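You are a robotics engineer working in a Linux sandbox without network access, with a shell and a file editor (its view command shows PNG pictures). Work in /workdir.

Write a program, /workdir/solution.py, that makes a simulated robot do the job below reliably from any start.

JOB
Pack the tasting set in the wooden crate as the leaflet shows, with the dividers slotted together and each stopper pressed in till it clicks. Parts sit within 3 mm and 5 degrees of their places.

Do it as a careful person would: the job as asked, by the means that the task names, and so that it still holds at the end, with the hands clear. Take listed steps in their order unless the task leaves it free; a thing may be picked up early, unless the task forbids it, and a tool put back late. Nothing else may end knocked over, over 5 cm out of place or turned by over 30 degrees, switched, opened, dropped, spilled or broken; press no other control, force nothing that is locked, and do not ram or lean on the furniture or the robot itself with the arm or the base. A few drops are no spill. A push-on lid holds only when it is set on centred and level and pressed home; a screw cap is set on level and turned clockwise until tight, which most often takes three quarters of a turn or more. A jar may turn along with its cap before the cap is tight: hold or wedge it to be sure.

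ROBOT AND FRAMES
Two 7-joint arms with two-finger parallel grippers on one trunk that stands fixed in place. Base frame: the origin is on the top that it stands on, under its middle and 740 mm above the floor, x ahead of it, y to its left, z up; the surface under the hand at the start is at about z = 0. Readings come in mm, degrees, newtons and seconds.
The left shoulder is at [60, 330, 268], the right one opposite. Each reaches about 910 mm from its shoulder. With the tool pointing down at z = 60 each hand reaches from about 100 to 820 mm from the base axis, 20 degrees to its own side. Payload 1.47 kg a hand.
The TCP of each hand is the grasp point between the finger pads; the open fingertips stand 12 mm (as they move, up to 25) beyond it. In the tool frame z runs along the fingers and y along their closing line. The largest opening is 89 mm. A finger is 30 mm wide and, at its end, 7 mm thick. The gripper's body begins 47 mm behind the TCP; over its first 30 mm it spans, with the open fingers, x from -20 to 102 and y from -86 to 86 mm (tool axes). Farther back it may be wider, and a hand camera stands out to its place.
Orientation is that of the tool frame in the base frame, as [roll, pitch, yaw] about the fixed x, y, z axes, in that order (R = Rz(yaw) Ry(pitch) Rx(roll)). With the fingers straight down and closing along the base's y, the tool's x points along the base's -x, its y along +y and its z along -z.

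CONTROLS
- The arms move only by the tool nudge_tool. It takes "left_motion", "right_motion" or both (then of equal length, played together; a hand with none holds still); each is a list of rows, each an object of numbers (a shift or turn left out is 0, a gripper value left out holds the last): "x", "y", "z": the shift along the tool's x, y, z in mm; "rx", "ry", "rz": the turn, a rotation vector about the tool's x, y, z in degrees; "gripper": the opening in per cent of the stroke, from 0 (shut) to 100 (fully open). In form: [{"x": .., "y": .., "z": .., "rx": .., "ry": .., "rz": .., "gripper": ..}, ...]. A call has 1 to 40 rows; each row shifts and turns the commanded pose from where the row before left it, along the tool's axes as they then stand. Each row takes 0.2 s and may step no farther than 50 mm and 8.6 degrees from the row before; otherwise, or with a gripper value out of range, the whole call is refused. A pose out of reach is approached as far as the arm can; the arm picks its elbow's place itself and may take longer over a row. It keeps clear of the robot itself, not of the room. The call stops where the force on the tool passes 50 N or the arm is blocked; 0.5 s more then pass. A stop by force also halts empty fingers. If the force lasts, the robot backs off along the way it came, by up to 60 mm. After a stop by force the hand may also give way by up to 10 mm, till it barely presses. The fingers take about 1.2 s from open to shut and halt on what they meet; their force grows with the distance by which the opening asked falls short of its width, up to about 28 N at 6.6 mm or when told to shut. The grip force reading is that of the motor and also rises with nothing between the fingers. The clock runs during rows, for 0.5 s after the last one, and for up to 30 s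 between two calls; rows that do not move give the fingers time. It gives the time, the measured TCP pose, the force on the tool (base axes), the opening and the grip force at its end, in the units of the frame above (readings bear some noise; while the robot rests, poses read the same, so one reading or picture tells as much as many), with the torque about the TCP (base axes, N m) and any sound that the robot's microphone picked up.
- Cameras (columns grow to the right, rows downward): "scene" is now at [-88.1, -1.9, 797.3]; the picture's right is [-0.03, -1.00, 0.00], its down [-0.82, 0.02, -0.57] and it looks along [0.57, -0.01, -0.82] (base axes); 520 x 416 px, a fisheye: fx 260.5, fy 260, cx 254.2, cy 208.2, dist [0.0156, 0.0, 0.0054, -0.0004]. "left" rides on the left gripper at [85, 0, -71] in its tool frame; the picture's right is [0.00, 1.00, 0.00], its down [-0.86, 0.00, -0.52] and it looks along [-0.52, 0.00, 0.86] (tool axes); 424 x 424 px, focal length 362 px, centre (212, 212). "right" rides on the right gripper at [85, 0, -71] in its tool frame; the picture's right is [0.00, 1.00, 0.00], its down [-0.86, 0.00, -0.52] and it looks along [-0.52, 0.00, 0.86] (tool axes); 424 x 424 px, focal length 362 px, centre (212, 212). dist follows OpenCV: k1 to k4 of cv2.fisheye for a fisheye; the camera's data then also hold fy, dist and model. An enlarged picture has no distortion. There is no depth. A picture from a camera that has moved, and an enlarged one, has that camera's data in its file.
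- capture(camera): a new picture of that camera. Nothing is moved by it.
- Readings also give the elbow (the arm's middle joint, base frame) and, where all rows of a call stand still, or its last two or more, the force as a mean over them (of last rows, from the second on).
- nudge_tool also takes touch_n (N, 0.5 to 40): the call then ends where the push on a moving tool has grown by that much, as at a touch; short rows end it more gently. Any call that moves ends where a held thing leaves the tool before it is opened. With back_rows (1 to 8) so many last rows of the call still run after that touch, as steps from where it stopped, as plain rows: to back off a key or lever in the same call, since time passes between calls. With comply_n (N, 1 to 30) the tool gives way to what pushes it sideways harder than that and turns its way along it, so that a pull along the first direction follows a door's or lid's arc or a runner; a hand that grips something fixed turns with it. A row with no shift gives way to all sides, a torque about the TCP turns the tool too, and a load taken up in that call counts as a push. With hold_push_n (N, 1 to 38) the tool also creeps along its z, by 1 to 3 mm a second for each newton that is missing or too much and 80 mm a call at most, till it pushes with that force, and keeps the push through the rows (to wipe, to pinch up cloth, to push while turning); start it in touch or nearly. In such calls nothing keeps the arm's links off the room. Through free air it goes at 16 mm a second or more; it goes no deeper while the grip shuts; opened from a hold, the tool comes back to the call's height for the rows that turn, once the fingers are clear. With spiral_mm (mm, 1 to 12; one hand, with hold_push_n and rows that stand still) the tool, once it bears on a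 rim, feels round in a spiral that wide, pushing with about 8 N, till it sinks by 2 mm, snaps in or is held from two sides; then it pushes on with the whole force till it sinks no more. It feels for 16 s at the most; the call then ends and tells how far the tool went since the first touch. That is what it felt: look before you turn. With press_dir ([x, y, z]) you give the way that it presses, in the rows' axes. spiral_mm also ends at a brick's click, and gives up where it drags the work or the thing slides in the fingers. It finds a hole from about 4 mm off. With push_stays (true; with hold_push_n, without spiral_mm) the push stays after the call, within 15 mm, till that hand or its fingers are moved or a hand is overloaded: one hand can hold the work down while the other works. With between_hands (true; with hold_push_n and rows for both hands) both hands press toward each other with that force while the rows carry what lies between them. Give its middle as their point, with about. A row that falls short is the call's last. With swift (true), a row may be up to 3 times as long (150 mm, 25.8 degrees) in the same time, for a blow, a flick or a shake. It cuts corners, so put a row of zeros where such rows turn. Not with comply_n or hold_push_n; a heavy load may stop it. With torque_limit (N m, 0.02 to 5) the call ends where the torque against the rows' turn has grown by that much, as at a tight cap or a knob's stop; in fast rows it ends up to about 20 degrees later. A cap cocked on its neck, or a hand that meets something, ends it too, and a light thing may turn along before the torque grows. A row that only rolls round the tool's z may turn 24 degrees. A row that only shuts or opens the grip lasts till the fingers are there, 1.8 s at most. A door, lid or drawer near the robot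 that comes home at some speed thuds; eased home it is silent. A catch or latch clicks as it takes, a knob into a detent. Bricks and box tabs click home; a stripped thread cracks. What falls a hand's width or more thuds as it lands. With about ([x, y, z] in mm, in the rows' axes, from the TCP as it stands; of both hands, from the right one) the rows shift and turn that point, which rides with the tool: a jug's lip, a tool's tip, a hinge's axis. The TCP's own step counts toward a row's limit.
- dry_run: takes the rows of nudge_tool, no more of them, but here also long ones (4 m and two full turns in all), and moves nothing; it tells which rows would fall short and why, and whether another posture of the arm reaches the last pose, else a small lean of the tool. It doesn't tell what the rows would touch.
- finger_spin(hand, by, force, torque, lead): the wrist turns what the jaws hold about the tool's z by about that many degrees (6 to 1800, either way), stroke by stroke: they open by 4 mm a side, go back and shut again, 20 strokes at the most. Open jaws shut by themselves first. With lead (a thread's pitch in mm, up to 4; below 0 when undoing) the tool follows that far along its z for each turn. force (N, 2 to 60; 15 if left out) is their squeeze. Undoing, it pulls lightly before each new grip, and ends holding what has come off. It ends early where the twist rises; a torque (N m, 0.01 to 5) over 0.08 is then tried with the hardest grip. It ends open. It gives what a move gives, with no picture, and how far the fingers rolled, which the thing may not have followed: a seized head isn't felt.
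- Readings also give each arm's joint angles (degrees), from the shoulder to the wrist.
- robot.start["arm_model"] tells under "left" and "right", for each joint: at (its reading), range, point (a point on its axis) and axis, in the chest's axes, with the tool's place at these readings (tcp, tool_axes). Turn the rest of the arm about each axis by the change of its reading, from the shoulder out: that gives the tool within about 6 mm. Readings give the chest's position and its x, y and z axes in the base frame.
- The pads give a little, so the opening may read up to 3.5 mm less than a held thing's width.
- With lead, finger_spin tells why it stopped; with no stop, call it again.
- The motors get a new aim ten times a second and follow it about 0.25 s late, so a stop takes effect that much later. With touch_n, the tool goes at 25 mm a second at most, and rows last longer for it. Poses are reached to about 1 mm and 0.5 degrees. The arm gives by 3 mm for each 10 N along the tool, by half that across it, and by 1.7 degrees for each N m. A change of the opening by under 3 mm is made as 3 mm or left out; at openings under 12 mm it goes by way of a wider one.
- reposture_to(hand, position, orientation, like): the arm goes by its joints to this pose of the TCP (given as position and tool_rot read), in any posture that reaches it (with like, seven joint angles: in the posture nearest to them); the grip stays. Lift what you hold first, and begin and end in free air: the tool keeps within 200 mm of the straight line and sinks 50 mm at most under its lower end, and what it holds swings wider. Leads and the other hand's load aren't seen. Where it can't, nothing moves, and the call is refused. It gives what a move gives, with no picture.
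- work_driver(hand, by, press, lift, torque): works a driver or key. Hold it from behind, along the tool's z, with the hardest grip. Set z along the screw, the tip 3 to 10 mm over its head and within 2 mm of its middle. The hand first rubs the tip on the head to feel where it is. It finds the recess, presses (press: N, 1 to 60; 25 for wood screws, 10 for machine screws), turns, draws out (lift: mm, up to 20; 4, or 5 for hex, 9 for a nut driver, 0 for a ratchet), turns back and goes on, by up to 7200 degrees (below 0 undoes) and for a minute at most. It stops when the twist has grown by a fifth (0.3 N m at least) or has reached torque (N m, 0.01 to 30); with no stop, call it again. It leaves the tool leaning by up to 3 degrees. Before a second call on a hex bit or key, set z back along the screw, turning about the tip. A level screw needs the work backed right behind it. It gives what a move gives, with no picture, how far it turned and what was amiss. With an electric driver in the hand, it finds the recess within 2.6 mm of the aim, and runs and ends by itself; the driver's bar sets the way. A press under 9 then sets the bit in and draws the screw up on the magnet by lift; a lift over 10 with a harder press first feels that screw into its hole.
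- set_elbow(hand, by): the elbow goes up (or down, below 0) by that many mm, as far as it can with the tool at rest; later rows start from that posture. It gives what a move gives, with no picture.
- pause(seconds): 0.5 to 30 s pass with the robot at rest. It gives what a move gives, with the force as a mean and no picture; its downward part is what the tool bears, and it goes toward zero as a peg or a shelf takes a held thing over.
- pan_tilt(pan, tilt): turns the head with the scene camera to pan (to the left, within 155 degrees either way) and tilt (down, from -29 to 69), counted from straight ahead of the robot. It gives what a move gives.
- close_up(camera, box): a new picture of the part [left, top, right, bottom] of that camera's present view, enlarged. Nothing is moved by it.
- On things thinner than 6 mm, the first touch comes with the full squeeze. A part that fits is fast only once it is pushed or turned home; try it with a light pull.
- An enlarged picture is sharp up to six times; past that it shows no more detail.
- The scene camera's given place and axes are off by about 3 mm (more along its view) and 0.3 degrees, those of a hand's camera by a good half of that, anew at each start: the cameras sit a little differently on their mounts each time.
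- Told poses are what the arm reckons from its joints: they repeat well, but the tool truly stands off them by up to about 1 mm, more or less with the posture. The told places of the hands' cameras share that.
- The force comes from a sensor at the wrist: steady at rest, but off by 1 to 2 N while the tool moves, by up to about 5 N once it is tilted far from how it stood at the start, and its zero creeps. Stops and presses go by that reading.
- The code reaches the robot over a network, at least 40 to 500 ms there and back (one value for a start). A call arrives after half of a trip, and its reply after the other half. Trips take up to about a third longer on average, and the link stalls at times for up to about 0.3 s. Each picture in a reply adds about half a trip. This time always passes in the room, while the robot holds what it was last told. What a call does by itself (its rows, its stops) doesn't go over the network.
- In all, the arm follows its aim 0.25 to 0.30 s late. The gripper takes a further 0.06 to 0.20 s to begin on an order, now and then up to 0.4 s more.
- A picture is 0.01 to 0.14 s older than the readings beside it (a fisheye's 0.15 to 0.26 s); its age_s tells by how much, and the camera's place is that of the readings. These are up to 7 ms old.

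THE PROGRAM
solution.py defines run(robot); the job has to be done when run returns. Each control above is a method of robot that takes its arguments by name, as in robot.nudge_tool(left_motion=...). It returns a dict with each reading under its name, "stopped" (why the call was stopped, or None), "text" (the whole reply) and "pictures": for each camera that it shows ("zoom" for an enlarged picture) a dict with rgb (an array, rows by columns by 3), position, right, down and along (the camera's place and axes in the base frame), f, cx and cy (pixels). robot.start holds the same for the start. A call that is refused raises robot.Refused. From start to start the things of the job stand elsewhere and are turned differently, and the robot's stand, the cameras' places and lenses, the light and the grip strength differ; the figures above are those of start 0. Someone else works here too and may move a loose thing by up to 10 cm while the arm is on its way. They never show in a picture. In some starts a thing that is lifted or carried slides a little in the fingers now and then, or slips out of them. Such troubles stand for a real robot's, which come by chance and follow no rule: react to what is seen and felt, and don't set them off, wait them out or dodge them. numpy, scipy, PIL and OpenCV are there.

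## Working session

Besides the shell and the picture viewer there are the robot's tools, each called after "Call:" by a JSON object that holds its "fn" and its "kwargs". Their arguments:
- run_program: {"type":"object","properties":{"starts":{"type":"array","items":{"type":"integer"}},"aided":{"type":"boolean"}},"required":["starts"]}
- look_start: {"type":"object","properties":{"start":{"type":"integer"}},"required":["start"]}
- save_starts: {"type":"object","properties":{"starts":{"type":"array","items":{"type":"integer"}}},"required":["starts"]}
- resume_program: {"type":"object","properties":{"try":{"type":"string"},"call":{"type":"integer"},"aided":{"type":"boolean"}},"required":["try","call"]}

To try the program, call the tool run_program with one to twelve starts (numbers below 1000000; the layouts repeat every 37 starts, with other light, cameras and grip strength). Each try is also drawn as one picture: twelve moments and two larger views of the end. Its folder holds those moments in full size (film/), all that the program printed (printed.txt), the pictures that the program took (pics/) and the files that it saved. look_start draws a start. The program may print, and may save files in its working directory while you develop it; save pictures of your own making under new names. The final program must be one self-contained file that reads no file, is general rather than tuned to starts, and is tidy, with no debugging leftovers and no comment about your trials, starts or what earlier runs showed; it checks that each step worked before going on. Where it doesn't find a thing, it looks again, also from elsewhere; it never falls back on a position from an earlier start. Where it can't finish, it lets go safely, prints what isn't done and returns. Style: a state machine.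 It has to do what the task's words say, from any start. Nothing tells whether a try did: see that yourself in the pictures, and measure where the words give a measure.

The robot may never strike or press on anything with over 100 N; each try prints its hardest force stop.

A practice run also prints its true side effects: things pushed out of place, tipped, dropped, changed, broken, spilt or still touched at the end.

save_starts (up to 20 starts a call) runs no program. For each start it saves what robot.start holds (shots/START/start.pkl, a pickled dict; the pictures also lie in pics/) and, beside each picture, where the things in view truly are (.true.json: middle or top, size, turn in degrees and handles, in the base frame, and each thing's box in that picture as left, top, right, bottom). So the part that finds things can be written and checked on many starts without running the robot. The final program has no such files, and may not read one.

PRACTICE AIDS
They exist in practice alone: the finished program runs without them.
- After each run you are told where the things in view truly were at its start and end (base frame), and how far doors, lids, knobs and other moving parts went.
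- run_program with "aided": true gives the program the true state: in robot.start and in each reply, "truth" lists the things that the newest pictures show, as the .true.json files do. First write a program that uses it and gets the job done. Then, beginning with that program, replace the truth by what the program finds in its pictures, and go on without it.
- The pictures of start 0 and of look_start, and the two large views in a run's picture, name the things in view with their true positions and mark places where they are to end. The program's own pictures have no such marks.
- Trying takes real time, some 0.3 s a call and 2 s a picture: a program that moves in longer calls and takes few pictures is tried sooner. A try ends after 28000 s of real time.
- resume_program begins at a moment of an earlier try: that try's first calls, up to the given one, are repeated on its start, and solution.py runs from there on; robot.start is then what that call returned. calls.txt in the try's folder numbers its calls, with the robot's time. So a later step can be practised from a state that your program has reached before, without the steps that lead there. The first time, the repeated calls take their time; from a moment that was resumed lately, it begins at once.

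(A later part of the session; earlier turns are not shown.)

```bash
cd /workdir && cat src/i_arm.py; cat src/c_robot.py | sed -n 1,174p
```

```text
# ---------------------------------------------------------------- arms and cameras

class Trouble(Exception):
    """A step didn't go as planned."""


GIVE = 1.2      # N for each mm that the tool is sent into something firm


def as_step(change):
    return dict(zip(("x", "y", "z", "rx", "ry", "rz"), map(float, [*change.p, *np.degrees(rotvec(change.R))])))


def snapped(start, pose):
    """The arm goes by whole steps of 1 mm and half a degree: the nearest to a pose that they lead to."""
    def whole(change, step):
        return np.where(np.abs(change) > 0.65 * step, np.round(change / step) * step, 0.0)
    return Pose(start.p + whole(pose.p - start.p, 1.0), turn(whole(rotvec(pose.R @ start.R.T), rad(0.5))) @ start.R)


def steps_along(start, poses, mm, degrees=8.0):
    """Rows that lead through the poses, with a rest at each sharp corner."""
    rows, direction = [], None
    for pose in poses:
        shift = pose.p - start.p
        if dist(shift) > 5:
            if direction is not None and unit(shift) @ direction < 0.7:
                rows += [{}, {}]
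            direction = unit(shift)
        count = math.ceil(max(dist(shift) / mm, start.angle_to(pose) / rad(degrees)) - 1e-6)
        way = [start.towards(pose, part) for part in np.linspace(0, 1, count + 1)]
        rows += [as_step(a.inverse() @ b) for a, b in zip(way, way[1:])]
        start = pose
    return rows


class Arms:
    def __init__(self, robot):
        self.robot, self.readings = robot, robot.start

    def tool(self, hand):
        return Pose(np.array(self.readings[f"{hand}_position"], float),
                    Rotation.from_euler("xyz", self.readings[f"{hand}_tool_rot"], degrees=True).as_matrix())

    def joints(self, hand):
        return np.radians(self.readings[f"{hand}_joint angles"])

    def gap(self, hand):
        return self.readings[f"{hand}_finger_gap"]

    def force(self, hand):
        return np.array(self.readings[f"{hand}_wrist_force"], float)

    def play(self, hand, rows, touch=None):
        """Run rows; tells whether a touch ended them."""
        for first in range(0, len(rows), 40):
            self.readings = self.robot.nudge_tool(**{f"{hand}_motion": rows[first:first + 40]}, **({"touch_n": touch} if touch else {}))
            stop = self.readings["stopped"]
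            if stop and touch and "as much as was asked" in stop:
                return True
            if stop:
                raise Trouble(stop)
        return False

    def hindrance(self, hand, poses):
        """What would keep the arm from going through the poses, if anything."""
        picks = np.unique(np.r_[0, 1, np.linspace(0, len(poses) - 1, 36).astype(int), len(poses) - 2].clip(0, len(poses) - 1))
        rows = steps_along(self.tool(hand), [poses[i] for i in picks], 4000, 170)
        rows = [row for row in rows if row]
        text = self.robot.dry_run(**{f"{hand}_motion": rows})["text"] if rows else ""
        return "" if "every row is in reach" in text else text

    def move(self, hand, poses, mm=45.0, touch=None, gap=None):
        start = self.tool(hand)
        rows = steps_along(start, [*poses[:-1], snapped(start, poses[-1])], mm) + [{}]
        if gap is not None:
            rows[0] = dict(rows[0], gripper=100 * gap / STROKE)
        return self.play(hand, rows, touch)

    def reach(self, hand, pose, touch=None):
        """Make up what the tool is short of a pose, and come to rest."""
        for _ in range(2):
            tool = self.tool(hand)
            if not steps_along(tool, [snapped(tool, pose)], 25.0):
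                return False
            if self.move(hand, [pose], 25.0, touch):
                return True
        if dist(self.tool(hand).p, pose.p) > 3:
            raise Trouble("the arm falls short")
        return False

    def shift(self, hand, shifts):
        """Shift the tool's aim, which lies beyond the tool while that bears on something."""
        R = self.tool(hand).R
        self.play(hand, [as_step(Pose(shift @ R, np.eye(3))) for shift in shifts] + [{}])

    def grip(self, hand, gap):
        self.play(hand, [{"gripper": 100 * gap / STROKE}, {}, {}])

    def rest(self):
        self.readings = self.robot.pause(seconds=0.5)

    def raise_elbow(self, hand, q):
        """Bring the elbow back up, if it has sagged from where it is in that posture."""
        sag = forward(hand, q)[2][3, 2] - self.readings[f"{hand}_elbow"][2]
        if sag > 15:
            self.readings = self.robot.set_elbow(hand=hand, by=float(sag))

    def reposture(self, hand, q):
        """Go to a posture by the joints; tells whether the robot found a way."""
        p, R = forward(hand, q)[:2]
        try:
            self.readings = self.robot.reposture_to(hand=hand, position=p.tolist(), like=np.degrees(q).tolist(),
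                                                    orientation=Rotation.from_matrix(R).as_euler("xyz", degrees=True).tolist())
        except self.robot.Refused:
            return False
        if self.readings["stopped"]:
            raise Trouble(self.readings["stopped"])
        return flip_of(self.joints(hand)) == flip_of(q)


@dataclass
class Shot:
    """A picture, and how the arms stood."""
    camera: str
    picture: dict
    joints: dict
    tools: dict
    gaps: dict


class Eyes:
    def __init__(self, robot, arms):
        self.robot, self.arms = robot, arms
        self.plain = dict(robot.start["pictures"])       # each camera's last picture that was not enlarged
        self.casts = {camera: np.zeros(2) for camera in self.plain}
        self.mounts = {hand: arms.tool(hand).inverse() @ View(self.plain[hand]).pose for hand in SIDE}
        self.head = None
        self.correction = None                           # of the scene camera's pose, as the head now stands

    def turn_head(self, pan, tilt):
        if self.head != (pan, tilt):
            self.head, self.correction = (pan, tilt), None
            self.arms.readings = self.robot.pan_tilt(pan=pan, tilt=tilt)
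            self.arms.rest()
            self.shoot("scene")

    def shoot(self, camera, at=None, half=0.0):
        """Take a picture; with a point, an enlarged one that reaches about that far around it."""
        if at is None:
            picture = self.plain[camera] = self.robot.capture(camera=camera)["pictures"][camera]
        else:
            plain = View(self.plain[camera])
            if camera in SIDE:
                plain.pose = self.arms.tool(camera) @ self.mounts[camera]
            size = np.array(plain.free.shape[::-1], float)
            reach = min(half * plain.f / dist(at, plain.pose.p), size.min() / 2)
            centre = plain.project(at).clip(reach, size - reach)
            picture = self.robot.close_up(camera=camera, box=[*map(float, centre - reach), *map(float, centre + reach)])["pictures"]["zoom"]
        return Shot(camera, picture, *({hand: read(hand) for hand in SIDE} for read in (self.arms.joints, self.arms.tool, self.arms.gap)))

    def develop(self, shot):
        view = View(shot.picture, self.casts[shot.camera])
        if shot.camera in SIDE:
            view.pose = shot.tools[shot.camera] @ self.mounts[shot.camera]
        elif self.correction:
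            view.pose = self.correction @ view.pose
        hide_robot(view, shot.joints, shot.tools, shot.gaps, shot.camera)
        return view

    def look(self, camera, at=None, half=0.0):
        return self.develop(self.shoot(camera, at, half))

    def calibrate(self, shots):
        """Learn a camera's colour cast and, for a hand with open fingers, its true place; gives the views."""
        camera = shots[0].camera
        self.casts[camera] = np.median([colour_cast(shot.picture["rgb"]) for shot in shots], axis=0)
        if camera in SIDE:
            views = [View(shot.picture, self.casts[camera]) for shot in shots]
            for view in views:
                view.pose = self.mounts[camera]
            self.mounts[camera] = self.mounts[camera].shifted(calibrate_mount(views)[0])
        return [self.develop(shot) for shot in shots]

# ---------------------------------------------------------------- the robot's own shape

SIDE, OTHER = {"left": -1, "right": 1}, {"left": "right", "right": "left"}
JOINT_LOW = np.radians([-175, -116, -175, -3, -175, -95, -175])
JOINT_HIGH = np.radians([175, 118, 175, 181, 175, 178, 175])
STROKE = 88.8
CAMERA_AT = np.array([85.3, 0.0, -70.6])     # in the tool frame
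CAMERA_DIP = rad(58.84)                      # below level, with the tool pointing down
FINGERS_DOWN = np.diag([-1.0, 1.0, -1.0])


def tool_down(yaw, lean=0.0):
    return about_z(yaw) @ turn(lean * Y) @ FINGERS_DOWN


def shoulder(hand):
    return np.array([60.0, -330.0 * SIDE[hand], 268.0])


def forward(hand, q):
    """TCP, tool axes, joint places and joint axes for joint angles (..., 7)."""
    links = [shoulder(hand), (0, 0, 0), (0, 0, 293), (52.5, 0, 0), (-77.5, 0, 342.5), (0, 0, 0), (-76, 0, 97)]
    R = np.broadcast_to(np.eye(3), q.shape[:-1] + (3, 3))
    p, places, axes = 0.0, [], []
    for i, link in enumerate(links):
        axis = Y if i % 2 else SIDE[hand] * Z
        p = p + R @ np.array(link, float)
        places.append(p)
        axes.append(R @ axis)
        R = R @ turn(q[..., i, None] * axis)
    return p + 149.8 * R[..., 2], R * [-1, -1, 1], np.stack(places, -2), np.stack(axes, -2)


def joint_margin(q):
    return np.minimum(q - JOINT_LOW, JOINT_HIGH - q).min(-1)


def follow(hand, q, p, R, steps=8):
    """The joints that a straight move to (p, R) ends in, kept off their limits, and how far it falls short."""
    p0, R0, _, _ = forward(hand, q)
    swing = rotvec(R @ R0.swapaxes(-1, -2))
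    for part in [*np.linspace(0, 1, steps + 1)[1:], 1, 1, 1]:
        tcp, tool, places, axes = forward(hand, q)
        error = np.concatenate([p0 + part * (p - p0) - tcp,
                                300 * rotvec(turn(part * swing) @ R0 @ tool.swapaxes(-1, -2))], -1)
        J = np.concatenate([np.cross(axes, tcp[..., None, :] - places), 300 * axes], -1)
        solver = J @ np.linalg.inv(J.swapaxes(-1, -2) @ J + 60 * np.eye(6))
        relief = np.clip(q, JOINT_LOW + rad(18), JOINT_HIGH - rad(18)) - q
        step = relief + (solver @ (error - (relief[..., None, :] @ J)[..., 0, :])[..., None])[..., 0]
        step *= np.minimum(1, 0.5 / np.abs(step).max(-1, keepdims=True).clip(1e-9))
        q = np.clip(q + step, JOINT_LOW + rad(2), JOINT_HIGH - rad(2))
    return q, np.linalg.norm(error, axis=-1)


def posture(hand, p, R, flip=0):
    """An elbow-up posture for tool poses, and how far it falls short. With the wrist flipped, it reaches nearer in."""
    reach = p - 200 * R[..., 2] - shoulder(hand)
    azimuth = np.arctan2(reach[..., 1], reach[..., 0])
    yaw = np.arctan2(-R[..., 1, 0] - R[..., 0, 1], R[..., 1, 1] - R[..., 0, 0])
    seed = np.radians([80 * flip, -25, -80 * flip, 140, 150 * flip, -45, 15 * flip] if flip else [0, -25, 0, 125, 0, 80, 180])
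    q = np.broadcast_to(seed, azimuth.shape + (7,)).copy()
    q[..., 0] += SIDE[hand] * azimuth
    q[..., 6] = wrap(q[..., 6] + SIDE[hand] * (azimuth - yaw)).clip(-rad(165), rad(165))
    return follow(hand, q, p, R, 10)


def flip_of(q):
    """Which way round the wrist is flipped: 1 or -1, or 0 if it isn't."""
    return int(np.sign(q[4])) if abs(q[4]) > rad(125) and q[5] < 0 else 0


def written_like(q, other):
    """Of the shoulder angles that give a posture, those from which another posture is nearest by way of the front."""
    forms = [np.r_[wrap(q[0] + q[2]) - roll, lift, roll, q[3:]] for lift, roll in ((q[1], q[2]), (-q[1], wrap(q[2] + math.pi)))]
    return min(forms, key=lambda angles: np.abs(angles - other).sum())


def tip_reach(gap):
    """How far the fingertips stand beyond the TCP."""
    return math.sqrt(55 ** 2 - (35.5 - (STROKE - gap) / 2) ** 2) - 30.3


def box_points(xs, ys, zs, spacing):
    """Points on the faces of a box."""
    ticks = [np.linspace(a, b, max(2, math.ceil(abs(b - a) / spacing) + 1)) for a, b in (xs, ys, zs)]
    grid = np.stack(np.meshgrid(*ticks, indexing="ij"), -1)
    face = np.ones(grid.shape[:3], bool)
    face[1:-1, 1:-1, 1:-1] = False
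    return grid[face]


def balls(points, radius=0.0):
    return np.column_stack([points, np.broadcast_to(radius, len(points))])


def finger_parts(gap):
    """The convex parts of one finger, each as balls (x, y, z, radius) in the tool frame."""
    y, tip = gap / 2, tip_reach(gap)
    elbow = [np.interp(gap, [0, 44, STROKE], v) for v in ([46, 64, 79], [-45, -53, -70])]
    link = [(x, *yz) for yz in np.linspace((y + 11, tip - 46), elbow, 7) for x in (-4, 4)]
    return [balls(box_points((-15.5, 15.5), (y, y + 7), (tip - 43, tip), 8)),
            balls(box_points((-9, 9), (y + 7, y + 13.5), (tip - 43, tip - 10), 9)),
            balls(link, 7.5)]


def finger_balls(gap):
    finger = np.vstack(finger_parts(gap))
    return np.vstack([finger, finger * [1, -1, 1, 1]])


def hand_balls(gap):
    body = [(x * w, y, z, 10) for z, w in ((-57, 13), (-80, 17), (-105, 21), (-135, 24))
            for x in (-1, 1) for y in (-41, -20, 0, 20, 41)]
    back = [(-41, y, z, 11) for y in (-9, 9) for z in (-93, -112)]
    camera = [(96, 0, -84, 20), (75, 0, -101, 8), (55, 0, -114, 8)]
    wrist = [(0, 0, z, 44) for z in (-170, -205, -245)] + [(0, y, -172, 13) for y in (-48, 48)]
    return np.vstack([finger_balls(gap), body, back, camera, wrist])


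def arm_balls(hand, q):
    """Balls along the forearm and wrist for postures (..., 7)."""
    places = forward(hand, q)[2]
    elbow, wrist, flange = places[..., 3, :], places[..., 4, :], places[..., 6, :]
    centres = np.stack([elbow + t * (wrist - elbow) for t in (0, 0.3, 0.55, 0.8, 1)] + [(wrist + flange) / 2], -2)
    return centres, np.array([85, 80, 75, 70, 65, 50.0])


def hide_robot(view, joints, tools, gaps, own=None):
    """Mark what the arms, the fingers and the head's mast hide in a view."""
    around = unit(box_points((-1, 1), (-1, 1), (-1, 1), 1))

    def capsule(a, b, radius):
        for t in np.linspace(0, 1, 5)[:-1]:
            view.hide(np.vstack([a + (b - a) * s + radius * around for s in (t, t + 0.25)]))
    close = view.pose.p[2] < 340        # a hand's camera close to the things has the robot's trunk behind them
    if not close:
        view.hide(box_points((-100, 76), (-28, 28), (95, 108), 200))
        view.hide(np.vstack([53 * heading(np.linspace(0, 6.3, 16)) + z * Z for z in (0, 60)]))
        capsule(np.array([-20.0, 0, 110]), np.array([-90.0, 0, 520]), 22)
    for hand in SIDE:
        places, axes = forward(hand, joints[hand])[2:]
        if not close:
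            foot = shoulder(hand) * [1, 1, 0]
            view.hide(np.vstack([foot + r * heading(np.linspace(0, 6.3, 16)) + z * Z for r, z in ((66, 0), (56, 230))]))
            capsule(places[1] - 55 * axes[1], places[1] + 55 * axes[1], 68)
            capsule(places[1], places[3], 85)
        for part in finger_parts(gaps[hand]):
            for flip in (1, -1):
                hull = (part[:, None, :3] + (part[:, None, 3:] + 0.4) * around).reshape(-1, 3)
                view.hide(tools[hand].out(hull * [1, flip, 1]))
        if hand != own:
            capsule(places[3], places[4], 80)
            capsule(places[4], tools[hand].out([0, 0, -95]), 62)
            capsule(tools[hand].out([30, 0, -125]), tools[hand].out([96, 0, -84]), 20)


def calibrate_mount(views):
    """The shift of a hand's camera, found from the outline of its open fingers. Views are in the tool frame."""
    y = STROKE / 2
    edges = mirrored(np.vstack([line((11, y + 0.7, 12), (-10, y + 0.7, 12), (0, -0.7, 0.7), 1.2),
                                line((-15, y + 0.2, 6), (-15, y + 0.25, -15), (-0.7, -0.7, 0), 1.2),
                                line((16, y + 6.7, 9), (16, y + 6.7, 2), Y, 0.6),
                                line((14.2, y + 3, 11.5), (14.2, y + 6, 11.5), Z, 0.2)]), 1)

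    def score(shifts, blur):
        points, total = edges[:, :3] - shifts[:, None], 0
        for view in views:
            step = view.steps(view.colour(blur), points, edges[:, 3:], 1.3 * blur + 0.3)
            total = total + (strength(step, 0.4) - 0.5 * soft(step[..., 0], 0.4)).mean(1)
        return total / len(views)
    shift, _ = maximise(lambda s: score(s, 2.5), [0, 0, 0], [1.8] * 3, 7, 200)
    return maximise(lambda s: score(s, 0.8), shift, [0.4] * 3)
```

```bash
cd /workdir && cat tmp/rp.py; for r in 36 37 38 39 40 41 42; do python3 tmp/rp.py $r | grep LOAD | awk '{print}' | grep -E "15[0-9]\.|14[0-9]\.|16[0-9]\." | cut -c1-130; done
```

```text
import pickle,numpy as np,glob,re,sys
np.set_printoptions(precision=0,suppress=True,linewidth=200)
for f in sorted(glob.glob('runs/0%s*/calls.pkl'%sys.argv[1])):
    try: s,c=pickle.load(open(f,'rb'))
    except Exception as e: continue
    last=s; n=0
    for i,(name,k,r) in enumerate(c):
        if isinstance(r,dict):
            for l in r['text'].split('\n'):
                if 'lean' in l and name!='dry_run' or 'ram' in l.split() or 'struck' in l or 'bump' in l: print('   !!',f[5:18],i,name,l[:150])
        if name=='reposture_to':
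            h=k['hand']; p=np.array(last[h+'_position']); sh=np.array([60,330 if h=='left' else -330]); rad=np.hypot(*(p[:2]-sh))
            parked=abs(p[1])>740
            dq=np.array(k['like'])-np.array(last[h+'_joint angles'])
            gap=last[h+'_finger_gap']; load=last[h+'_finger_force']>10 and gap>1
            if (not parked or load) and n<4: n+=1; print(f[5:18],i,h,p,'r%.0f'%rad,'dq',dq,'LOAD'*int(load),'refused' if isinstance(r,str) else r['stopped'] or '')
        if isinstance(r,dict) and 'left_position' in r: last=r
040_start185/ 955 right [  15. -160.  289.] r176 dq [279.  28.  48.   5.  17. -24. -54.] LOAD refused
040_start185/ 958 right [  15. -161.  291.] r175 dq [279.  28.  48.   5.  17. -24. -54.] LOAD stopped (right hand): the held thing
042_start198/ 404 right [ 344. -429.  290.] r301 dq [ -79.  -19.   65.   25. -164.  152.  161.] LOAD refused
042_start206/ 546 right [ 150. -760.  350.] r439 dq [-34.   1.  31.   0.   5.  -1.  -4.] LOAD 
```

```bash
cd /workdir && cat src/h_plan.py
```

```text
# ---------------------------------------------------------------- planning

BACK_OFF = 70.0         # a thing is looked at, and left, from this far
TRAVEL_HEIGHT = 190.0   # of the tool, with a load that clears all things
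LEAN_COST = 12.0        # for each square radian
FLIP_COST = 14.0        # for a posture with the wrist flipped
SLACK = 10.0            # a plan is looked for only if it may save this much
DIVIDER_HANDS, SOLID_HANDS = {"left": 0.0, "right": 16.0}, {"right": 0.0, "left": 8.0}     # what the use of each costs
MEETING = np.array([340.0, 0, 260])     # where one hand passes a divider to the other
GUARDED = balls(np.array([[0, 25, -25], [0, -25, -25]]), 48.0)      # the fingers, as the robot keeps them off its body
READY = {hand: np.radians([25, -25, 0, 120, 0, 85, 0]) for hand in SIDE}

# Where the pads may hold a solid: the height over its foot, the place on the pad (across, and back from the tip), a cost.
GRIPS = {GLASS: [(55, 0, 7, 0), (44, 0, 10, 0.5), (30, 0, 10, 1)],
         BOTTLE: [(84, 0, 8, 0), (44, 0, 11, 1.5), (37, 0, 11, 2), (16, 0, 11, 3), (84, 8, 6, 9), (84, -8, 6, 9)],
         STOPPER: [(18.5, x, 4, abs(x) / 3) for x in (0, 4, -4, 8, -8)] + [(21, 0, 4, 6), (16.5, 12, 2.5, 7), (16.5, -12, 2.5, 7)]}
MOST_LEVER = {GLASS: 27.0, BOTTLE: 12.0, STOPPER: 12.0}     # held farther beside its middle, it may swing in the fingers


@dataclass
class Grasp:
    thing: object       # as it lies in the tool frame
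    width: float
    opening: float      # the gap with which the fingers come and go
    cost: float = 0.0
    lever: float = 0.0  # from the thing's middle to the pads

    @property
    def edgewise(self):
        return isinstance(self.thing, Divider) and self.width > DIVIDER_HEIGHT / 2

    def tool_poses(self, target, reference):
        """Places and turns of the tool with which the held thing is where the target is."""
        if isinstance(self.thing, Divider):
            own = self.thing.pose.R
        else:
            side = unit(Y - self.thing.axis[1] * self.thing.axis)
            own = np.column_stack([np.cross(side, self.thing.axis), side, self.thing.axis])
        R = target.frames(reference) @ own.T
        return target.p - R @ self.thing.p, R


@lru_cache(None)
def solid_grasps(shape, colour):
    """The ways to hold a solid across its axis, at every angle to the fingers, that its shape allows."""
    grasps, heights = [], np.linspace(-shape.half, shape.half, 96)
    for height, across, depth, cost in GRIPS[shape]:
        height -= shape.half
        tip = tip_reach(2 * shape.radius_at(height))
        for angle in np.radians(np.arange(-135, 136, 15)):
            axis = np.array([math.sin(angle), 0, -math.cos(angle)])
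            solid = Solid(shape, colour, np.array([across, 0, tip - depth]) - height * axis, axis)
            x, _, z = solid.along(heights).T
            width = 2 * shape.radius_at(heights[(np.abs(x) < 15) & (z < tip) & (z > tip - 43)]).max()
            hand = hand_balls(width)
            if (solid.distance(hand[:, :3]) - 1.3 * hand[:, 3]).min() > -0.6 and width < 2 * shape.radius_at(height) + 4:
                grasps.append(Grasp(solid, width, 2 * shape.radius + 8, cost + 0.12 * abs(height * axis[0]), abs(height)))
    return grasps


def divider_grasp(length):
    """At its middle, with the fingertips 21 mm below its top."""
    return Grasp(Divider(length, Pose((tip_reach(DIVIDER_THICKNESS) + DIVIDER_HEIGHT - 21) * Z, FINGERS_DOWN)), DIVIDER_THICKNESS, 22.0)


def grasps_at(divider, tips, closing, forward_way, width, opening):
    """The two grasps of a divider that have the fingertips at a point, and close and point along these lines."""
    tools = [Pose(tips - tip_reach(width) * forward_way, np.column_stack([np.cross(y, forward_way), y, forward_way]))
             for y in (closing, -closing)]
    return [Grasp(divider.moved(tool.inverse()), width, opening) for tool in tools]


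def spare_grasps(divider):
    """Ways to hold a fallen divider that leave the middle of its top free: across its width, or by a corner."""
    along, normal, up = divider.pose.R.T
    half, square, plumb, grasps = divider.length / 2, -np.sign(normal[2]) * normal, unit(along[2] * along - Z), []
    for part, aside, end in product((1, 0.5, 0), (52, 66, half - 18, half - 6), (1, -1)):
        z = unit(plumb + part * (square - plumb))
        if (slant := abs(up @ z)) < 0.5:
            width = DIVIDER_HEIGHT * math.sqrt(1 - slant ** 2) + DIVIDER_THICKNESS * slant
            tips = divider.middle + end * aside * along + (DIVIDER_HEIGHT / 2 * slant - 2) * z
            grasps += [replace(grasp, cost=12 * slant + 0.05 * aside) for grasp in grasps_at(divider, tips, np.cross(z, along), z, width, width + 10)]
    for end, side in product((1, -1), repeat=2):
        z, corner = -unit(end * along + side * up), divider.middle + end * half * along + side * DIVIDER_HEIGHT / 2 * up
        grasps += grasps_at(divider, corner + 22 * z, normal, z, DIVIDER_THICKNESS, 22.0)
    return grasps


@dataclass
class Station:
    """A tool pose at which a thing is taken or left, with the way out of it."""
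    target: object
    pose: Pose
    way: np.ndarray
    q: np.ndarray       # the arm's posture, backed off
    cost: float

    @property
    def above(self):
        return self.pose.shifted(BACK_OFF * self.way)


@dataclass
class Plan:
    hand: str
    grasp: Grasp
    pick: Station
    put: Station
    dragged: bool = False
    handed: bool = False    # to the other hand, whose station put then is

    @property
    def cost(self):
        return self.grasp.cost + self.pick.cost + self.put.cost


def carried(balls_, p, R):
    """Where the balls of the tool frame are, for a batch of tool poses."""
    return balls_[:, :3] @ R.swapaxes(-1, -2) + p[..., None, :], balls_[:, 3]


def limb_balls(hand, q, gap):
    """The balls of a whole arm in one posture."""
    return np.vstack([balls(*arm_balls(hand, q)), balls(*carried(hand_balls(gap), *forward(hand, q)[:2]))])


def hands_for(thing):
    """The hands that may take a thing, also with a flipped wrist near their shoulders: a cost, the hand, and its flip."""
    plain = [(extra, hand, 0) for hand, extra in (DIVIDER_HANDS if isinstance(thing, Divider) else SOLID_HANDS).items()]
    return plain + [(extra + FLIP_COST, hand, 1) for extra, hand, _ in plain if dist(thing.p[:2], shoulder(hand)[:2]) < 300]


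def balls_apart(some, others):
    return (cdist(some[:, :3], others[:, :3]) - some[:, 3:] - others[:, 3]).min()


class Planner:
    def __init__(self, world, arms):
        self.world, self.arms = world, arms
        self.failed = {hand: [] for hand in SIDE}       # tool poses at which something went wrong

    def arm_room(self, hand, q):
        """The room of an arm in these postures; the robot gives the shoulders a wide berth, the other arm's most of all."""
        (p, R), (x, y, _), arm = forward(hand, q)[:2], shoulder(hand), arm_balls(hand, q)
        parts = (-y, 120, arm), (-y, 120, carried(hand_balls(STROKE)[::3], p, R)), (y, 64, carried(GUARDED, p, R))
        apart = [(post_distance(x, side, radius, 620, centres) - radii).min(-1) for side, radius, (centres, radii) in parts]
        return np.minimum.reduce([self.world.clearance(*arm), *apart])

    def arm_cost(self, hand, q, short):
        """What postures cost; endless where they fall short, lie at a limit or touch something."""
        margin = np.degrees(joint_margin(q))
        room = self.arm_room(hand, q)
        stretch = (rad(25) - q[..., 3]).clip(0) + (rad(15) - np.abs(q[..., 5])).clip(0)
        cost = 0.3 * (20 - margin).clip(0) + 0.3 * (AMPLE - room) + 20 * stretch + 0.7 * np.abs(q - self.arms.joints(hand)).max(-1)
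        return np.where((short < 1) & (margin > 5) & (room > 0), cost, np.inf)

    def station(self, hand, targets, grasp, without, least=1.5, slanted=False, flip=None):
        """The best station for any of the targets, with at least that much room.

        Its way is upright, or may be slanted with the tool. Unless told otherwise, the wrist stays as it is.
        """
        poses = [grasp.tool_poses(target, self.world.crate.R[:, 1]) for target in targets]
        p, R = (np.concatenate(part) for part in zip(*poses))
        index = np.repeat(np.arange(len(targets)), len(poses[0][0]))
        opened = hand_balls(grasp.opening)
        keep = R[:, 2, 2] < 0.04
        p, R, index = p[keep], R[keep], index[keep]
        room = self.world.clearance(*carried(np.vstack([opened, finger_balls(grasp.width)]), p, R), without)
        if not (room > least).any():
            return None
        p, R, index, room = (part[room > least] for part in (p, R, index, room))
        q, short = posture(hand, p, R, flip_of(self.arms.joints(hand)) if flip is None else flip)
        lean = np.arccos(-R[:, 2, 2].clip(-1, 1))
        cost = self.arm_cost(hand, q, short) + LEAN_COST * lean ** 2
        cost += 3 * (np.linalg.norm(R - self.arms.tool(hand).R, axis=(1, 2)) > 0.2)
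        for pose in self.failed[hand]:
            cost += 20 * (np.linalg.norm(p - pose.p, axis=1) < 25) * (np.linalg.norm(R - pose.R, axis=(1, 2)) < 0.5)
        order = np.argsort(cost + 1.2 * (8 - room).clip(0))[:min(10, np.isfinite(cost).sum())]
        options = [(i, Z, 0.0) for i in order] + [(i, -R[i, :, 2], 2.0) for i in order if slanted and 0.2 < lean[i] < 1.1]
        if not options:
            return None
        order, way, extra = (np.array(part) for part in zip(*options))
        p, R, room = p[order], R[order], room[order]
        load = balls(grasp.thing.skin()[::3])
        for back in (8, 18, 32, 50, BACK_OFF):
            own = grasp.thing.distance(opened[:, :3] + back * way[:, None] @ R) - opened[:, 3]
            room = np.minimum.reduce([room, self.world.clearance(*carried(opened, p + back * way, R), without), 4 * own.min(1) - 3])
            if back > 30:
                room = np.minimum(room, 4 + self.world.room(*carried(load, p + back * way, R), without).min(1))
        q, short = follow(hand, q[order], p + BACK_OFF * way, R, 2)
        extra = extra + 20 * (follow(hand, q, p + (TRAVEL_HEIGHT - p[:, 2:]).clip(0) * Z, R, 3)[1] > 1)
        cost = np.where((room > least) & (short < 1), cost[order] + extra + 1.2 * (8 - room).clip(0), np.inf)
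        i = cost.argmin()
        return Station(targets[index[order[i]]], Pose(p[i], R[i]), way[i], q[i], cost[i]) if cost[i] < 70 else None

    def press_station(self, hand, top):
        """A station at which the shut fingertips are at this point."""
        spot = Solid(STOPPER, "", top - STOPPER.half * Z, Z)
        tips = Solid(STOPPER, "", (tip_reach(0) + STOPPER.half) * Z, -Z)
        grasp = Grasp(tips, 0.0, 32.0)
        return self.station(hand, [spot], grasp, spot, -20.0) or self.station(hand, [spot], grasp, spot, -20.0, flip=0)

    def plan(self, hand, flip, thing, goals, limit):
        """The best way, below a cost limit, to bring a thing to one of the goals, which all have the same tilt."""
        if isinstance(thing, Divider):
            options = [(0.0, divider_grasp(thing.length))]
        else:
            options = [(grasp.cost + LEAN_COST * sum((math.acos(-grasp.thing.axis[2]) - end.tilt) ** 2 for end in (thing, goals[0])),
                        grasp) for grasp in solid_grasps(thing.shape, thing.colour)
                       if grasp.lever * max(math.sin(end.tilt) for end in (thing, goals[0])) < MOST_LEVER[thing.shape]]
        best = None
        for bound, grasp in sorted(options, key=lambda option: option[0]):
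            if bound + SLACK > limit:
                break
            pick = self.station(hand, [thing], grasp, thing, slanted=True, flip=flip)
            put = pick and grasp.cost + pick.cost < limit and self.station(hand, goals, grasp, thing, flip=flip)
            if put and Plan(hand, grasp, pick, put).cost < limit:
                best = Plan(hand, grasp, pick, put)
                limit = best.cost
        return best

    def best_plan(self, thing, stages):
        """The best plan for any of the stages: sets of goals, each with the cost of what is then left to do."""
        best, least = None, 100.0
        for later, goals in stages:
            for extra, hand, flip in hands_for(thing):
                plan = self.plan(hand, flip, thing, goals, least - later - extra)
                if plan:
                    best, least = plan, plan.cost + later + extra
        return best

    def drag_plan(self, solid):
        """The best way to draw a solid along the table, out of a tight place; for that, any grasp will do."""
        world, plans = self.world, []
        shifts = np.concatenate([length * heading(np.radians(np.arange(0, 360, 30))) for length in (50, 90)])
        ways = shifts[:, None] * np.linspace(0.15, 1, 6)[:, None]
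        skin = solid.skin() + ways[:, :, None]
        space = np.minimum(world.room(skin, 0.0, solid, 70.0), world.wood_distance(skin)).min(-1)
        free = (space.min(1) > 0) & (world.ground(skin).max((1, 2)) <= world.ground(solid.skin()).max())
        for (hand, extra), grasp in product(SOLID_HANDS.items(), solid_grasps(solid.shape, solid.colour)):
            grasp = replace(grasp, opening=grasp.width + 8)
            if pick := self.station(hand, [solid], grasp, solid, slanted=True, flip=0):
                R = np.tile(pick.pose.R, (len(shifts), 1, 1))
                room = world.clearance(*carried(hand_balls(grasp.opening), pick.pose.p + ways, R[:, None]), solid).min(1)
                q, short = follow(hand, np.tile(pick.q, (len(shifts), 1)), pick.above.p + shifts, R, 3)
                cost = np.where(free & (room > 1), extra + self.arm_cost(hand, q, short) - 0.4 * space[:, -1], np.inf)
                i = cost.argmin()
                put = Station(replace(solid, p=solid.p + shifts[i]), pick.pose.shifted(shifts[i]), pick.way, q[i], cost[i])
                plans += [Plan(hand, grasp, pick, put, dragged=True)] * int(cost[i] < np.inf)
        return min(plans, key=lambda plan: plan.cost, default=None)

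    def meeting(self, giver, flip, grasp):
        """Stations in the air at which a held divider is given and taken, with both hands leaning alike and long ways out; or None."""
        hands, grasps = (giver, OTHER[giver]), (grasp, divider_grasp(grasp.thing.length))
        give, take = (each.thing.pose.inverse() for each in grasps)
        R = about_z(np.radians(np.arange(0, 360, 20))) @ between(unit(give.R[:, 2] + take.R[:, 2]), -Z)
        p, options = MEETING - DIVIDER_HEIGHT / 2 * R[:, :, 2], []
        for tools in ((give, take), (give, flat_pose(0, 0, 0, math.pi) @ take)):
            stations = []
            for hand, tool in zip(hands, tools):
                at, axes = p + R @ tool.p, R @ tool.R
                ways, (q, short) = -2.2 * axes[:, :, 2], posture(hand, at, axes, flip * (hand == giver))
                back, also_short = follow(hand, q, at + BACK_OFF * ways, axes, 4)
                costs = self.arm_cost(hand, q, short) + self.arm_cost(hand, back, also_short)
                stations.append([Station(Divider(grasp.thing.length, Pose(p[i], R[i])), Pose(at[i], axes[i]), ways[i], q[i], cost)
                                 for i, cost in enumerate(costs)])
            for pair in zip(*stations):
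                limbs = (limb_balls(hand, station.q, each.opening) for hand, station, each in zip(hands, pair, grasps))
                if (cost := pair[0].cost + pair[1].cost) < np.inf and (room := balls_apart(*limbs)) > 6:
                    options.append((cost - 0.5 * min(room, 30), pair))
        return min(options, key=lambda option: option[0], default=(0, None))[1]

    def rescue_plan(self, divider, goal):
        """The best way to take a fallen divider anyhow, so that the other hand can take it over and bring it to its goal."""
        plans = []
        for extra, hand, flip in hands_for(divider):
            if put := self.station(OTHER[hand], [goal], divider_grasp(divider.length), divider, flip=0):
                plans += [Plan(hand, replace(grasp, cost=grasp.cost + extra), pick, put, handed=True) for grasp in spare_grasps(divider)
                          if (pick := self.station(hand, [divider], grasp, divider, slanted=True, flip=flip))]
        plans.sort(key=lambda plan: plan.cost)
        return next((plan for plan in plans if self.meeting(plan.hand, flip_of(plan.pick.q), plan.grasp)), None)

    def push_plan(self, divider, goal):
        """The best way to push a fallen divider lengthwise with shut fingers, till it can be taken."""
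        world, plans = self.world, []
        for end, aside, length, (twist, behind) in product((1, -1), (0, 8, -8), (34, 70), ((90, 20), (0, 11))):
            way = unit(-end * divider.pose.R[:, 0] * [1, 1, 0])
            tips = divider.middle + end * divider.length / 2 * divider.pose.R[:, 0] - behind * way + aside * np.cross(Z, way)
            tips[2] = max(tips[2] - 6, world.ground(tips[None], False)[0] + 2)
            pushed, shifts = divider.moved(Pose(length * way, np.eye(3))), np.linspace(0.2, 1, 5)[:, None] * (length + 4) * way
            if world.wood_distance(pushed.skin()).min() < min(0, world.wood_distance(divider.skin()).min()) - 1:
                continue
            grasps = grasps_at(divider, tips, about_z(rad(twist)) @ way, -Z, 0.0, 0.0)
            for (extra, hand, flip), grasp in product(hands_for(divider), grasps):
                pick = self.station(hand, [divider], grasp, divider, flip=flip)
                if pick and world.clearance(*carried(hand_balls(0), pick.pose.p + shifts, pick.pose.R), divider).min() > 1:
                    put = Station(pushed, pick.pose.shifted(shifts[-1]), Z, pick.q, extra + 0.2 * length + 0.3 * abs(aside))
                    plans.append(Plan(hand, grasp, pick, put))
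        plans.sort(key=lambda plan: plan.cost)
        later = Planner(copy(world), self.arms)
        later.world.dividers = [other for other in world.dividers if other is not divider]
        return next((plan for plan in plans[:8] if later.rescue_plan(plan.put.target, goal)), None)

    def shift_plan(self, thing, goal):
        """A way to shift a thing that can't be lifted where it lies, if there is one."""
        if isinstance(thing, Solid):
            return self.drag_plan(thing)
        return self.push_plan(thing, goal) if thing.fallen else None

    def resting_goals(self, solid, shun=None):
        """Stages on the table: standing, and lying or a little above that."""
        spots = self.world.spots(solid, 5, shun) if isinstance(solid, Solid) else []
        if not spots:
            return []
        height, rise = solid.shape.stances[1]
        axes = math.cos(rise) * heading(np.radians(np.arange(90, 271, 45))) + math.sin(rise) * Z
        return ([(20, [replace(solid, p=spot + (solid.shape.half + 1) * Z, axis=Z) for spot in spots])]
                + [(42 + drop, [replace(solid, p=spot + (height + drop) * Z, axis=axis) for spot in spots[:3] for axis in axes])
                   for drop in ((1, 6, 11) if solid.shape is STOPPER else (1,))])

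    def refuge(self, hand, grasp):
        """A station at which to get rid of a held thing on a free spot, if there is one."""
        stages = self.resting_goals(grasp.thing.moved(self.arms.tool(hand)))
        return next(filter(None, (self.station(hand, goals, grasp, None, 0.0) for _, goals in stages)), None)

    def viewpoint(self, hand, point, tried, taken):
        """A tool pose from which the hand's camera sees a point closely, from a side that is still missing."""
        yaws = np.radians(np.arange(0, 360, 20))
        R = np.concatenate([tool_down(yaws, rad(dip) - CAMERA_DIP) for dip in (50, 66)])
        sight = R @ [-math.cos(CAMERA_DIP), 0, math.sin(CAMERA_DIP)]
        p = point - 290 * sight - R @ CAMERA_AT
        q, short = posture(hand, p, R)
        line_of_sight = point - np.arange(50, 200, 12)[:, None] * sight[:, None]
        hidden = np.minimum(self.world.room(line_of_sight, 0.0), self.world.wood_distance(line_of_sight)).min(1)
        cost = self.arm_cost(hand, q, short) + np.repeat([0, 2], len(yaws)) + (12 - hidden).clip(0)
        cost[self.world.clearance(*carried(hand_balls(STROKE), p, R)) < 12] = np.inf
        for pose in tried:
            apart = np.abs(wrap(np.tile(yaws, 2) - pose.yaw - math.pi))
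            cost += np.where(apart < rad(30), np.inf, 12 * (rad(110) - apart).clip(0) * any(pose is other for other in taken))
        i = cost.argmin()
        return Pose(p[i], R[i]) if cost[i] < np.inf else None

    def route(self, hand, goal, q_goal, load, floor):
        """Poses that lead to the goal: up, across as low as there is room above the floor, and down."""
        start, q_start = self.arms.tool(hand), self.arms.joints(hand)
        if flip_of(q_start) != flip_of(q_goal):
            return None
        for knots in ([q_goal], [READY[hand], q_goal])[:1 if flip_of(q_goal) else 2]:
            knots.insert(0, written_like(q_start, knots[0]))
            q = np.vstack(knots[:1] + [np.linspace(a, b, 2 + int(np.abs(a - b).max() / rad(4)))[1:] for a, b in zip(knots, knots[1:])])
            p, R = forward(hand, q)[:2]
            part = np.linspace(0, 1, len(q))[:, None]
            p += (1 - part) * (start.p - p[0]) + part * (goal.p - p[-1])
            R[0], R[-1], p[:, 2] = start.R, goal.R, np.linspace(start.p[2], goal.p[2], len(q))
            centres, radii = carried(load, p, R)
            ends = self.world.clearance(centres[[0, -1]], radii).min()
            lowest = (p[:, 2] - (centres[..., 2] - radii).min(1)).max() + floor
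            for least, level in product((12, min(ends, 12) - 2), lowest + np.array([0, 20, 45, 75, 110, 150, 200, 260])):
                across = np.column_stack([p[:, :2], p[:, 2].clip(level)])
                legs = [np.linspace(start.p, across[0], 5)[:-1], across, np.linspace(across[-1], goal.p, 5)[1:]]
                path, at = np.vstack(legs), np.r_[[0] * 4, 0:len(q), [-1] * 4]
                room = self.world.clearance(*carried(load, path, R[at]))
                if room.min() > min(ends, 8) - 2 and room[4:-4].min() > (min(ends, 12) - 2 if level < p[[0, -1], 2].max() else least):
                    postures, short = follow(hand, q[at], path, R[at], 3)
                    if short.max() < 3 and self.arm_room(hand, postures).min() > 0:
                        return [start, *map(Pose, across, R), goal]
        return None
```

```bash
cd /workdir && cat replay.py && grep -n "flip_of" src/*.py | cut -c1-170
```

```text
"replay(run, upto): runs the present src against a recorded try; stops (raising Stop) at call number upto or where the calls diverge"
import sys,os,glob,pickle; sys.path.insert(0,'/workdir')
exec(open('/workdir/dev.py').read())
OPT=dict(replay=1,most=10); exec(open('/workdir/devtail.py').read())
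class Stop(BaseException): pass
class Fake:
    class Refused(Exception): pass
    def __init__(s,run,upto=None):
        s.dir='/workdir/runs/'+run if os.path.isdir('/workdir/runs/'+run) else glob.glob('/workdir/runs/%s*'%run)[0]; s.start,s.calls=pickle.load(open(s.dir+'/calls.pkl','rb')); s.i=0; s.upto=upto
        s.files=sorted((f for f in glob.glob(s.dir+'/pics/*.png') if not os.path.basename(f).startswith('000')),key=lambda f:int(os.path.basename(f).split('_')[0]))
        s.pic={}; k=0
        for i,(n,kw,r) in enumerate(s.calls):
            if isinstance(r,dict) and r.get('pictures'):
                for c in r['pictures']:
                    if k<len(s.files): s.pic[i,c]=s.files[k]
                    k+=1
    def reply(s,i):
        r=dict(s.calls[i][2])
        if r.get('pictures'): r['pictures']={c:dict(v,rgb=np.array(Image.open(s.pic[i,c]).convert('RGB'))) for c,v in r['pictures'].items()}
        return r
    def __getattr__(s,name):
        def call(**kw):
            if s.i==s.upto or s.i>=len(s.calls): raise Stop('end')
            n,k,r=s.calls[s.i]
            if n!=name: raise Stop('diverged at %d: %s was %s'%(s.i,name,n))
            s.i+=1
            if isinstance(r,str): raise s.Refused(r)
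            return s.reply(s.i-1)
        return call
def replay(run,upto=None):
    os.chdir('/workdir/tmp'); fake=Fake(run,upto); rec=Rec(fake); job=Job(rec); instrument(rec,job)
    try: job.run()
    except Stop as e: print('stopped:',e,fake.i)
    for n,f in list(globals().items()):
        if callable(f) and hasattr(f,'orig'): globals()[n]=f.orig
    os.chdir('/workdir'); return job,fake
src/c_robot.py:68:def flip_of(q):
src/h_plan.py:174:        q, short = posture(hand, p, R, flip_of(self.arms.joints(hand)) if flip is None else flip)
src/h_plan.py:283:        return next((plan for plan in plans if self.meeting(plan.hand, flip_of(plan.pick.q), plan.grasp)), None)
src/h_plan.py:348:        if flip_of(q_start) != flip_of(q_goal):
src/h_plan.py:350:        for knots in ([q_goal], [READY[hand], q_goal])[:1 if flip_of(q_goal) else 2]:
src/i_arm.py:121:        return flip_of(self.joints(hand)) == flip_of(q)
src/j_job.py:71:        if flip_of(q) != flip_of(arms.joints(hand)) and not self.flip_wrist(q, gap):
src/j_job.py:82:            if attempt or flip_of(q) or "no clear posture" in hindrance:
src/j_job.py:100:        hand, flips = self.hand, (flip_of(self.arms.joints(self.hand)), flip_of(q))
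src/j_job.py:101:        near = Pose(*forward(hand, q if flip_of(q) else self.arms.joints(hand))[:2])
src/j_job.py:107:            if max(short, also_short) < 1 and (flip_of(first), flip_of(second)) == flips:
src/j_job.py:578:        meeting = self.planner.meeting(giver, flip_of(arms.joints(giver)), self.grasp)
```

```bash
cd /workdir && grep -E "STATE centre|offset|plan .* to .*|gap|lower" runs/042_start200/log.txt | sed 's/  */ /g' | cut -c1-150 | awk '/STATE centre/{c=7} c>0{print; c--} {prev=$0}' | head -80
```

```text
712/1194 STATE centre cpu 56
712/1194 plan orange bottle [310. 117.9 62.5] ax [0.0, 0.0, 1.0] right b0 w23 c0/0/0 lean 0/0 way [0. 0. 1.] to orange bottle [308.2 115.8 62.5] ax [0
719/1200 offset orange bottle [-1.7 2. ] q0.56 err [ 0.5 0.8 -0.5] tilt 0
722/1208 gap 23.6
731/1218 offset orange bottle [-0.5 0.2] q0.56 err [ 0.4 0.3 -0.5] tilt 0
731/1218 plan green glass [ 356.5 -142.8 39. ] ax [0.0, 0.0, 1.0] right b0 w44 c0/3/4 lean 0/0 way [0. 0. 1.] to green glass [365.3 58.8 46. ] ax [0.0
741/1233 gap 43.1
1206/1937 STATE centre cpu 94
1206/1937 plan blue glass [422.5 0.2 45. ] ax [0.0, 0.0, 1.0] right b0 w44 c0/9/9 lean 0/0 way [0. 0. 1.] to blue glass [421.8 2.2 45. ] ax [0.0, 0.0,
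1212/1943 offset blue glass [2. 1.2] q0.66 err [-1.2 0.1 0. ] tilt 0
1216/1952 gap 42.8
1225/1962 offset blue glass [-0.3 0.4] q0.66 err [-0.2 0.4 0. ] tilt 0
1225/1962 STATE centre cpu 95
1225/1962 plan orange glass [305.6 -55.2 45. ] ax [0.0, 0.0, 1.0] right b0 w44 c0/7/6 lean 0/0 way [0. 0. 1.] to orange glass [307.7 -55.4 45. ] ax [0
1231/1967 offset orange glass [ 0.4 -1.9] q0.53 err [ -2.7 -114.4 -0. ] tilt 0
1249/1992 offset blue bottle [ 0.3 -0.1] q0.55 err [-0.2 0.7 -0.5] tilt 0
1249/1992 offset green bottle [-0.4 -0.4] q0.49 err [ 0.5 0.3 -0.5] tilt 0
1249/1992 offset orange bottle [-0.7 -0.6] q0.54 err [ 0.3 0.5 -0.5] tilt 0
1249/1992 offset green glass [0.8 0.4] q0.53 err [0.6 1.1 0. ] tilt 0
1249/1992 STATE centre cpu 98
1249/1992 plan blue glass [424.4 -57. 45. ] ax [0.0, 0.0, 1.0] right b0 w44 c0/9/9 lean 0/0 way [0. 0. 1.] to blue glass [423.4 -54.9 45. ] ax [0.0, 0
1256/2000 offset blue glass [0.6 0.4] q0.67 err [-0.8 0.8 0. ] tilt 0
1273/2024 offset blue bottle [ 0.5 -0.3] q0.51 err [-2.5 1. -0.5] tilt 0
1273/2024 offset green bottle [-0.4 -0.7] q0.48 err [-1.8 0.7 -0.5] tilt 0
1273/2024 offset orange bottle [-0.6 -0.9] q0.53 err [-2.1 0.7 -0.5] tilt 0
1273/2024 offset green glass [1.2 0.2] q0.54 err [-1.7 1.1 0. ] tilt 0
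1273/2024 STATE centre cpu 101
1273/2024 plan orange glass [305.2 -54.7 45. ] ax [0.0, 0.0, 1.0] right b0 w44 c0/9/9 lean 0/0 way [0. 0. 1.] to orange glass [307.5 -54.9 45. ] ax [0
1280/2035 offset orange glass [ 0.1 -2. ] q0.51 err [ -2.6 -114.4 0. ] tilt 0
1280/2035 STATE centre cpu 101
1280/2035 plan blue glass [423.5 -56.4 45. ] ax [0.0, 0.0, 1.0] right b0 w44 c0/6/6 lean 0/0 way [0. 0. 1.] to blue glass [422.4 -54.7 45. ] ax [0.0, 
1287/2041 offset blue glass [1.1 0.7] q0.61 err [-0.9 0.3 0. ] tilt 0
1306/2073 offset blue bottle [0.4 0.4] q0.48 err [-0.3 1.3 -0.5] tilt 0
1306/2073 offset green bottle [ 0.1 -0.4] q0.55 err [-0.2 0.6 -0.5] tilt 0
1306/2073 offset orange bottle [ 0. -1.3] q0.51 err [-1. 0.6 -0.5] tilt 0
1306/2073 offset green glass [1.3 0.2] q0.52 err [-0.5 1.4 0. ] tilt 0
1306/2073 STATE centre cpu 104
1306/2073 plan orange glass [305.6 -54.9 45. ] ax [0.0, 0.0, 1.0] right b0 w44 c0/10/10 lean 0/0 way [0. 0. 1.] to orange glass [308.3 -54.4 45. ] ax 
1313/2083 offset orange glass [ 0. -1.8] q0.50 err [ -2.3 -114.2 0. ] tilt 0
1328/2105 offset blue bottle [ 0.3 -0. ] q0.55 err [-1.8 1.4 -0.5] tilt 0
1328/2105 offset green bottle [-0.4 -0.3] q0.49 err [-1.1 1. -0.5] tilt 0
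1328/2105 offset orange bottle [-0.7 -0.6] q0.54 err [-1.4 1.2 -0.5] tilt 0
1328/2105 offset green glass [1.1 0.2] q0.53 err [-1.4 1.5 -0. ] tilt 0
1328/2105 STATE centre cpu 107
1328/2105 plan blue glass [422.4 -56.4 45. ] ax [0.0, 0.0, 1.0] right b0 w44 c0/9/9 lean 0/0 way [0. 0. 1.] to blue glass [421.5 -54.3 45. ] ax [0.0, 
1334/2112 offset blue glass [2. 1.8] q0.66 err [-0.7 0.5 0. ] tilt 0
1339/2123 gap 43.1
1348/2133 offset blue glass [-0.2 -0. ] q0.66 err [-0.5 0.6 0. ] tilt 0
1366/2158 offset blue bottle [ 0.5 -0.3] q0.52 err [-0.7 0.6 -0.5] tilt 0
1366/2158 offset green bottle [-0.4 -0.8] q0.48 err [-0.1 0.3 -0.5] tilt 0
1366/2158 STATE centre cpu 110
1366/2158 plan orange glass [306.4 -54.9 45. ] ax [0.0, 0.0, 1.0] right b0 w44 c0/10/9 lean 0/0 way [0. 0. 1.] to orange glass [308.8 -55.1 45. ] ax [
1374/2172 offset orange glass [ 0.3 -2. ] q0.52 err [ -2.5 -114.6 0. ] tilt 0
1394/2206 offset blue bottle [0.7 0.1] q0.50 err [-0.7 0.9 -0.5] tilt 0
1394/2206 offset green bottle [-0.1 -0.4] q0.55 err [-0.2 0.6 -0.5] tilt 0
1394/2206 offset orange bottle [-0. -1.6] q0.51 err [-1.4 0.5 -0.5] tilt 0
1394/2206 offset green glass [1.3 0.2] q0.52 err [-0.5 1.3 -0. ] tilt 0
```

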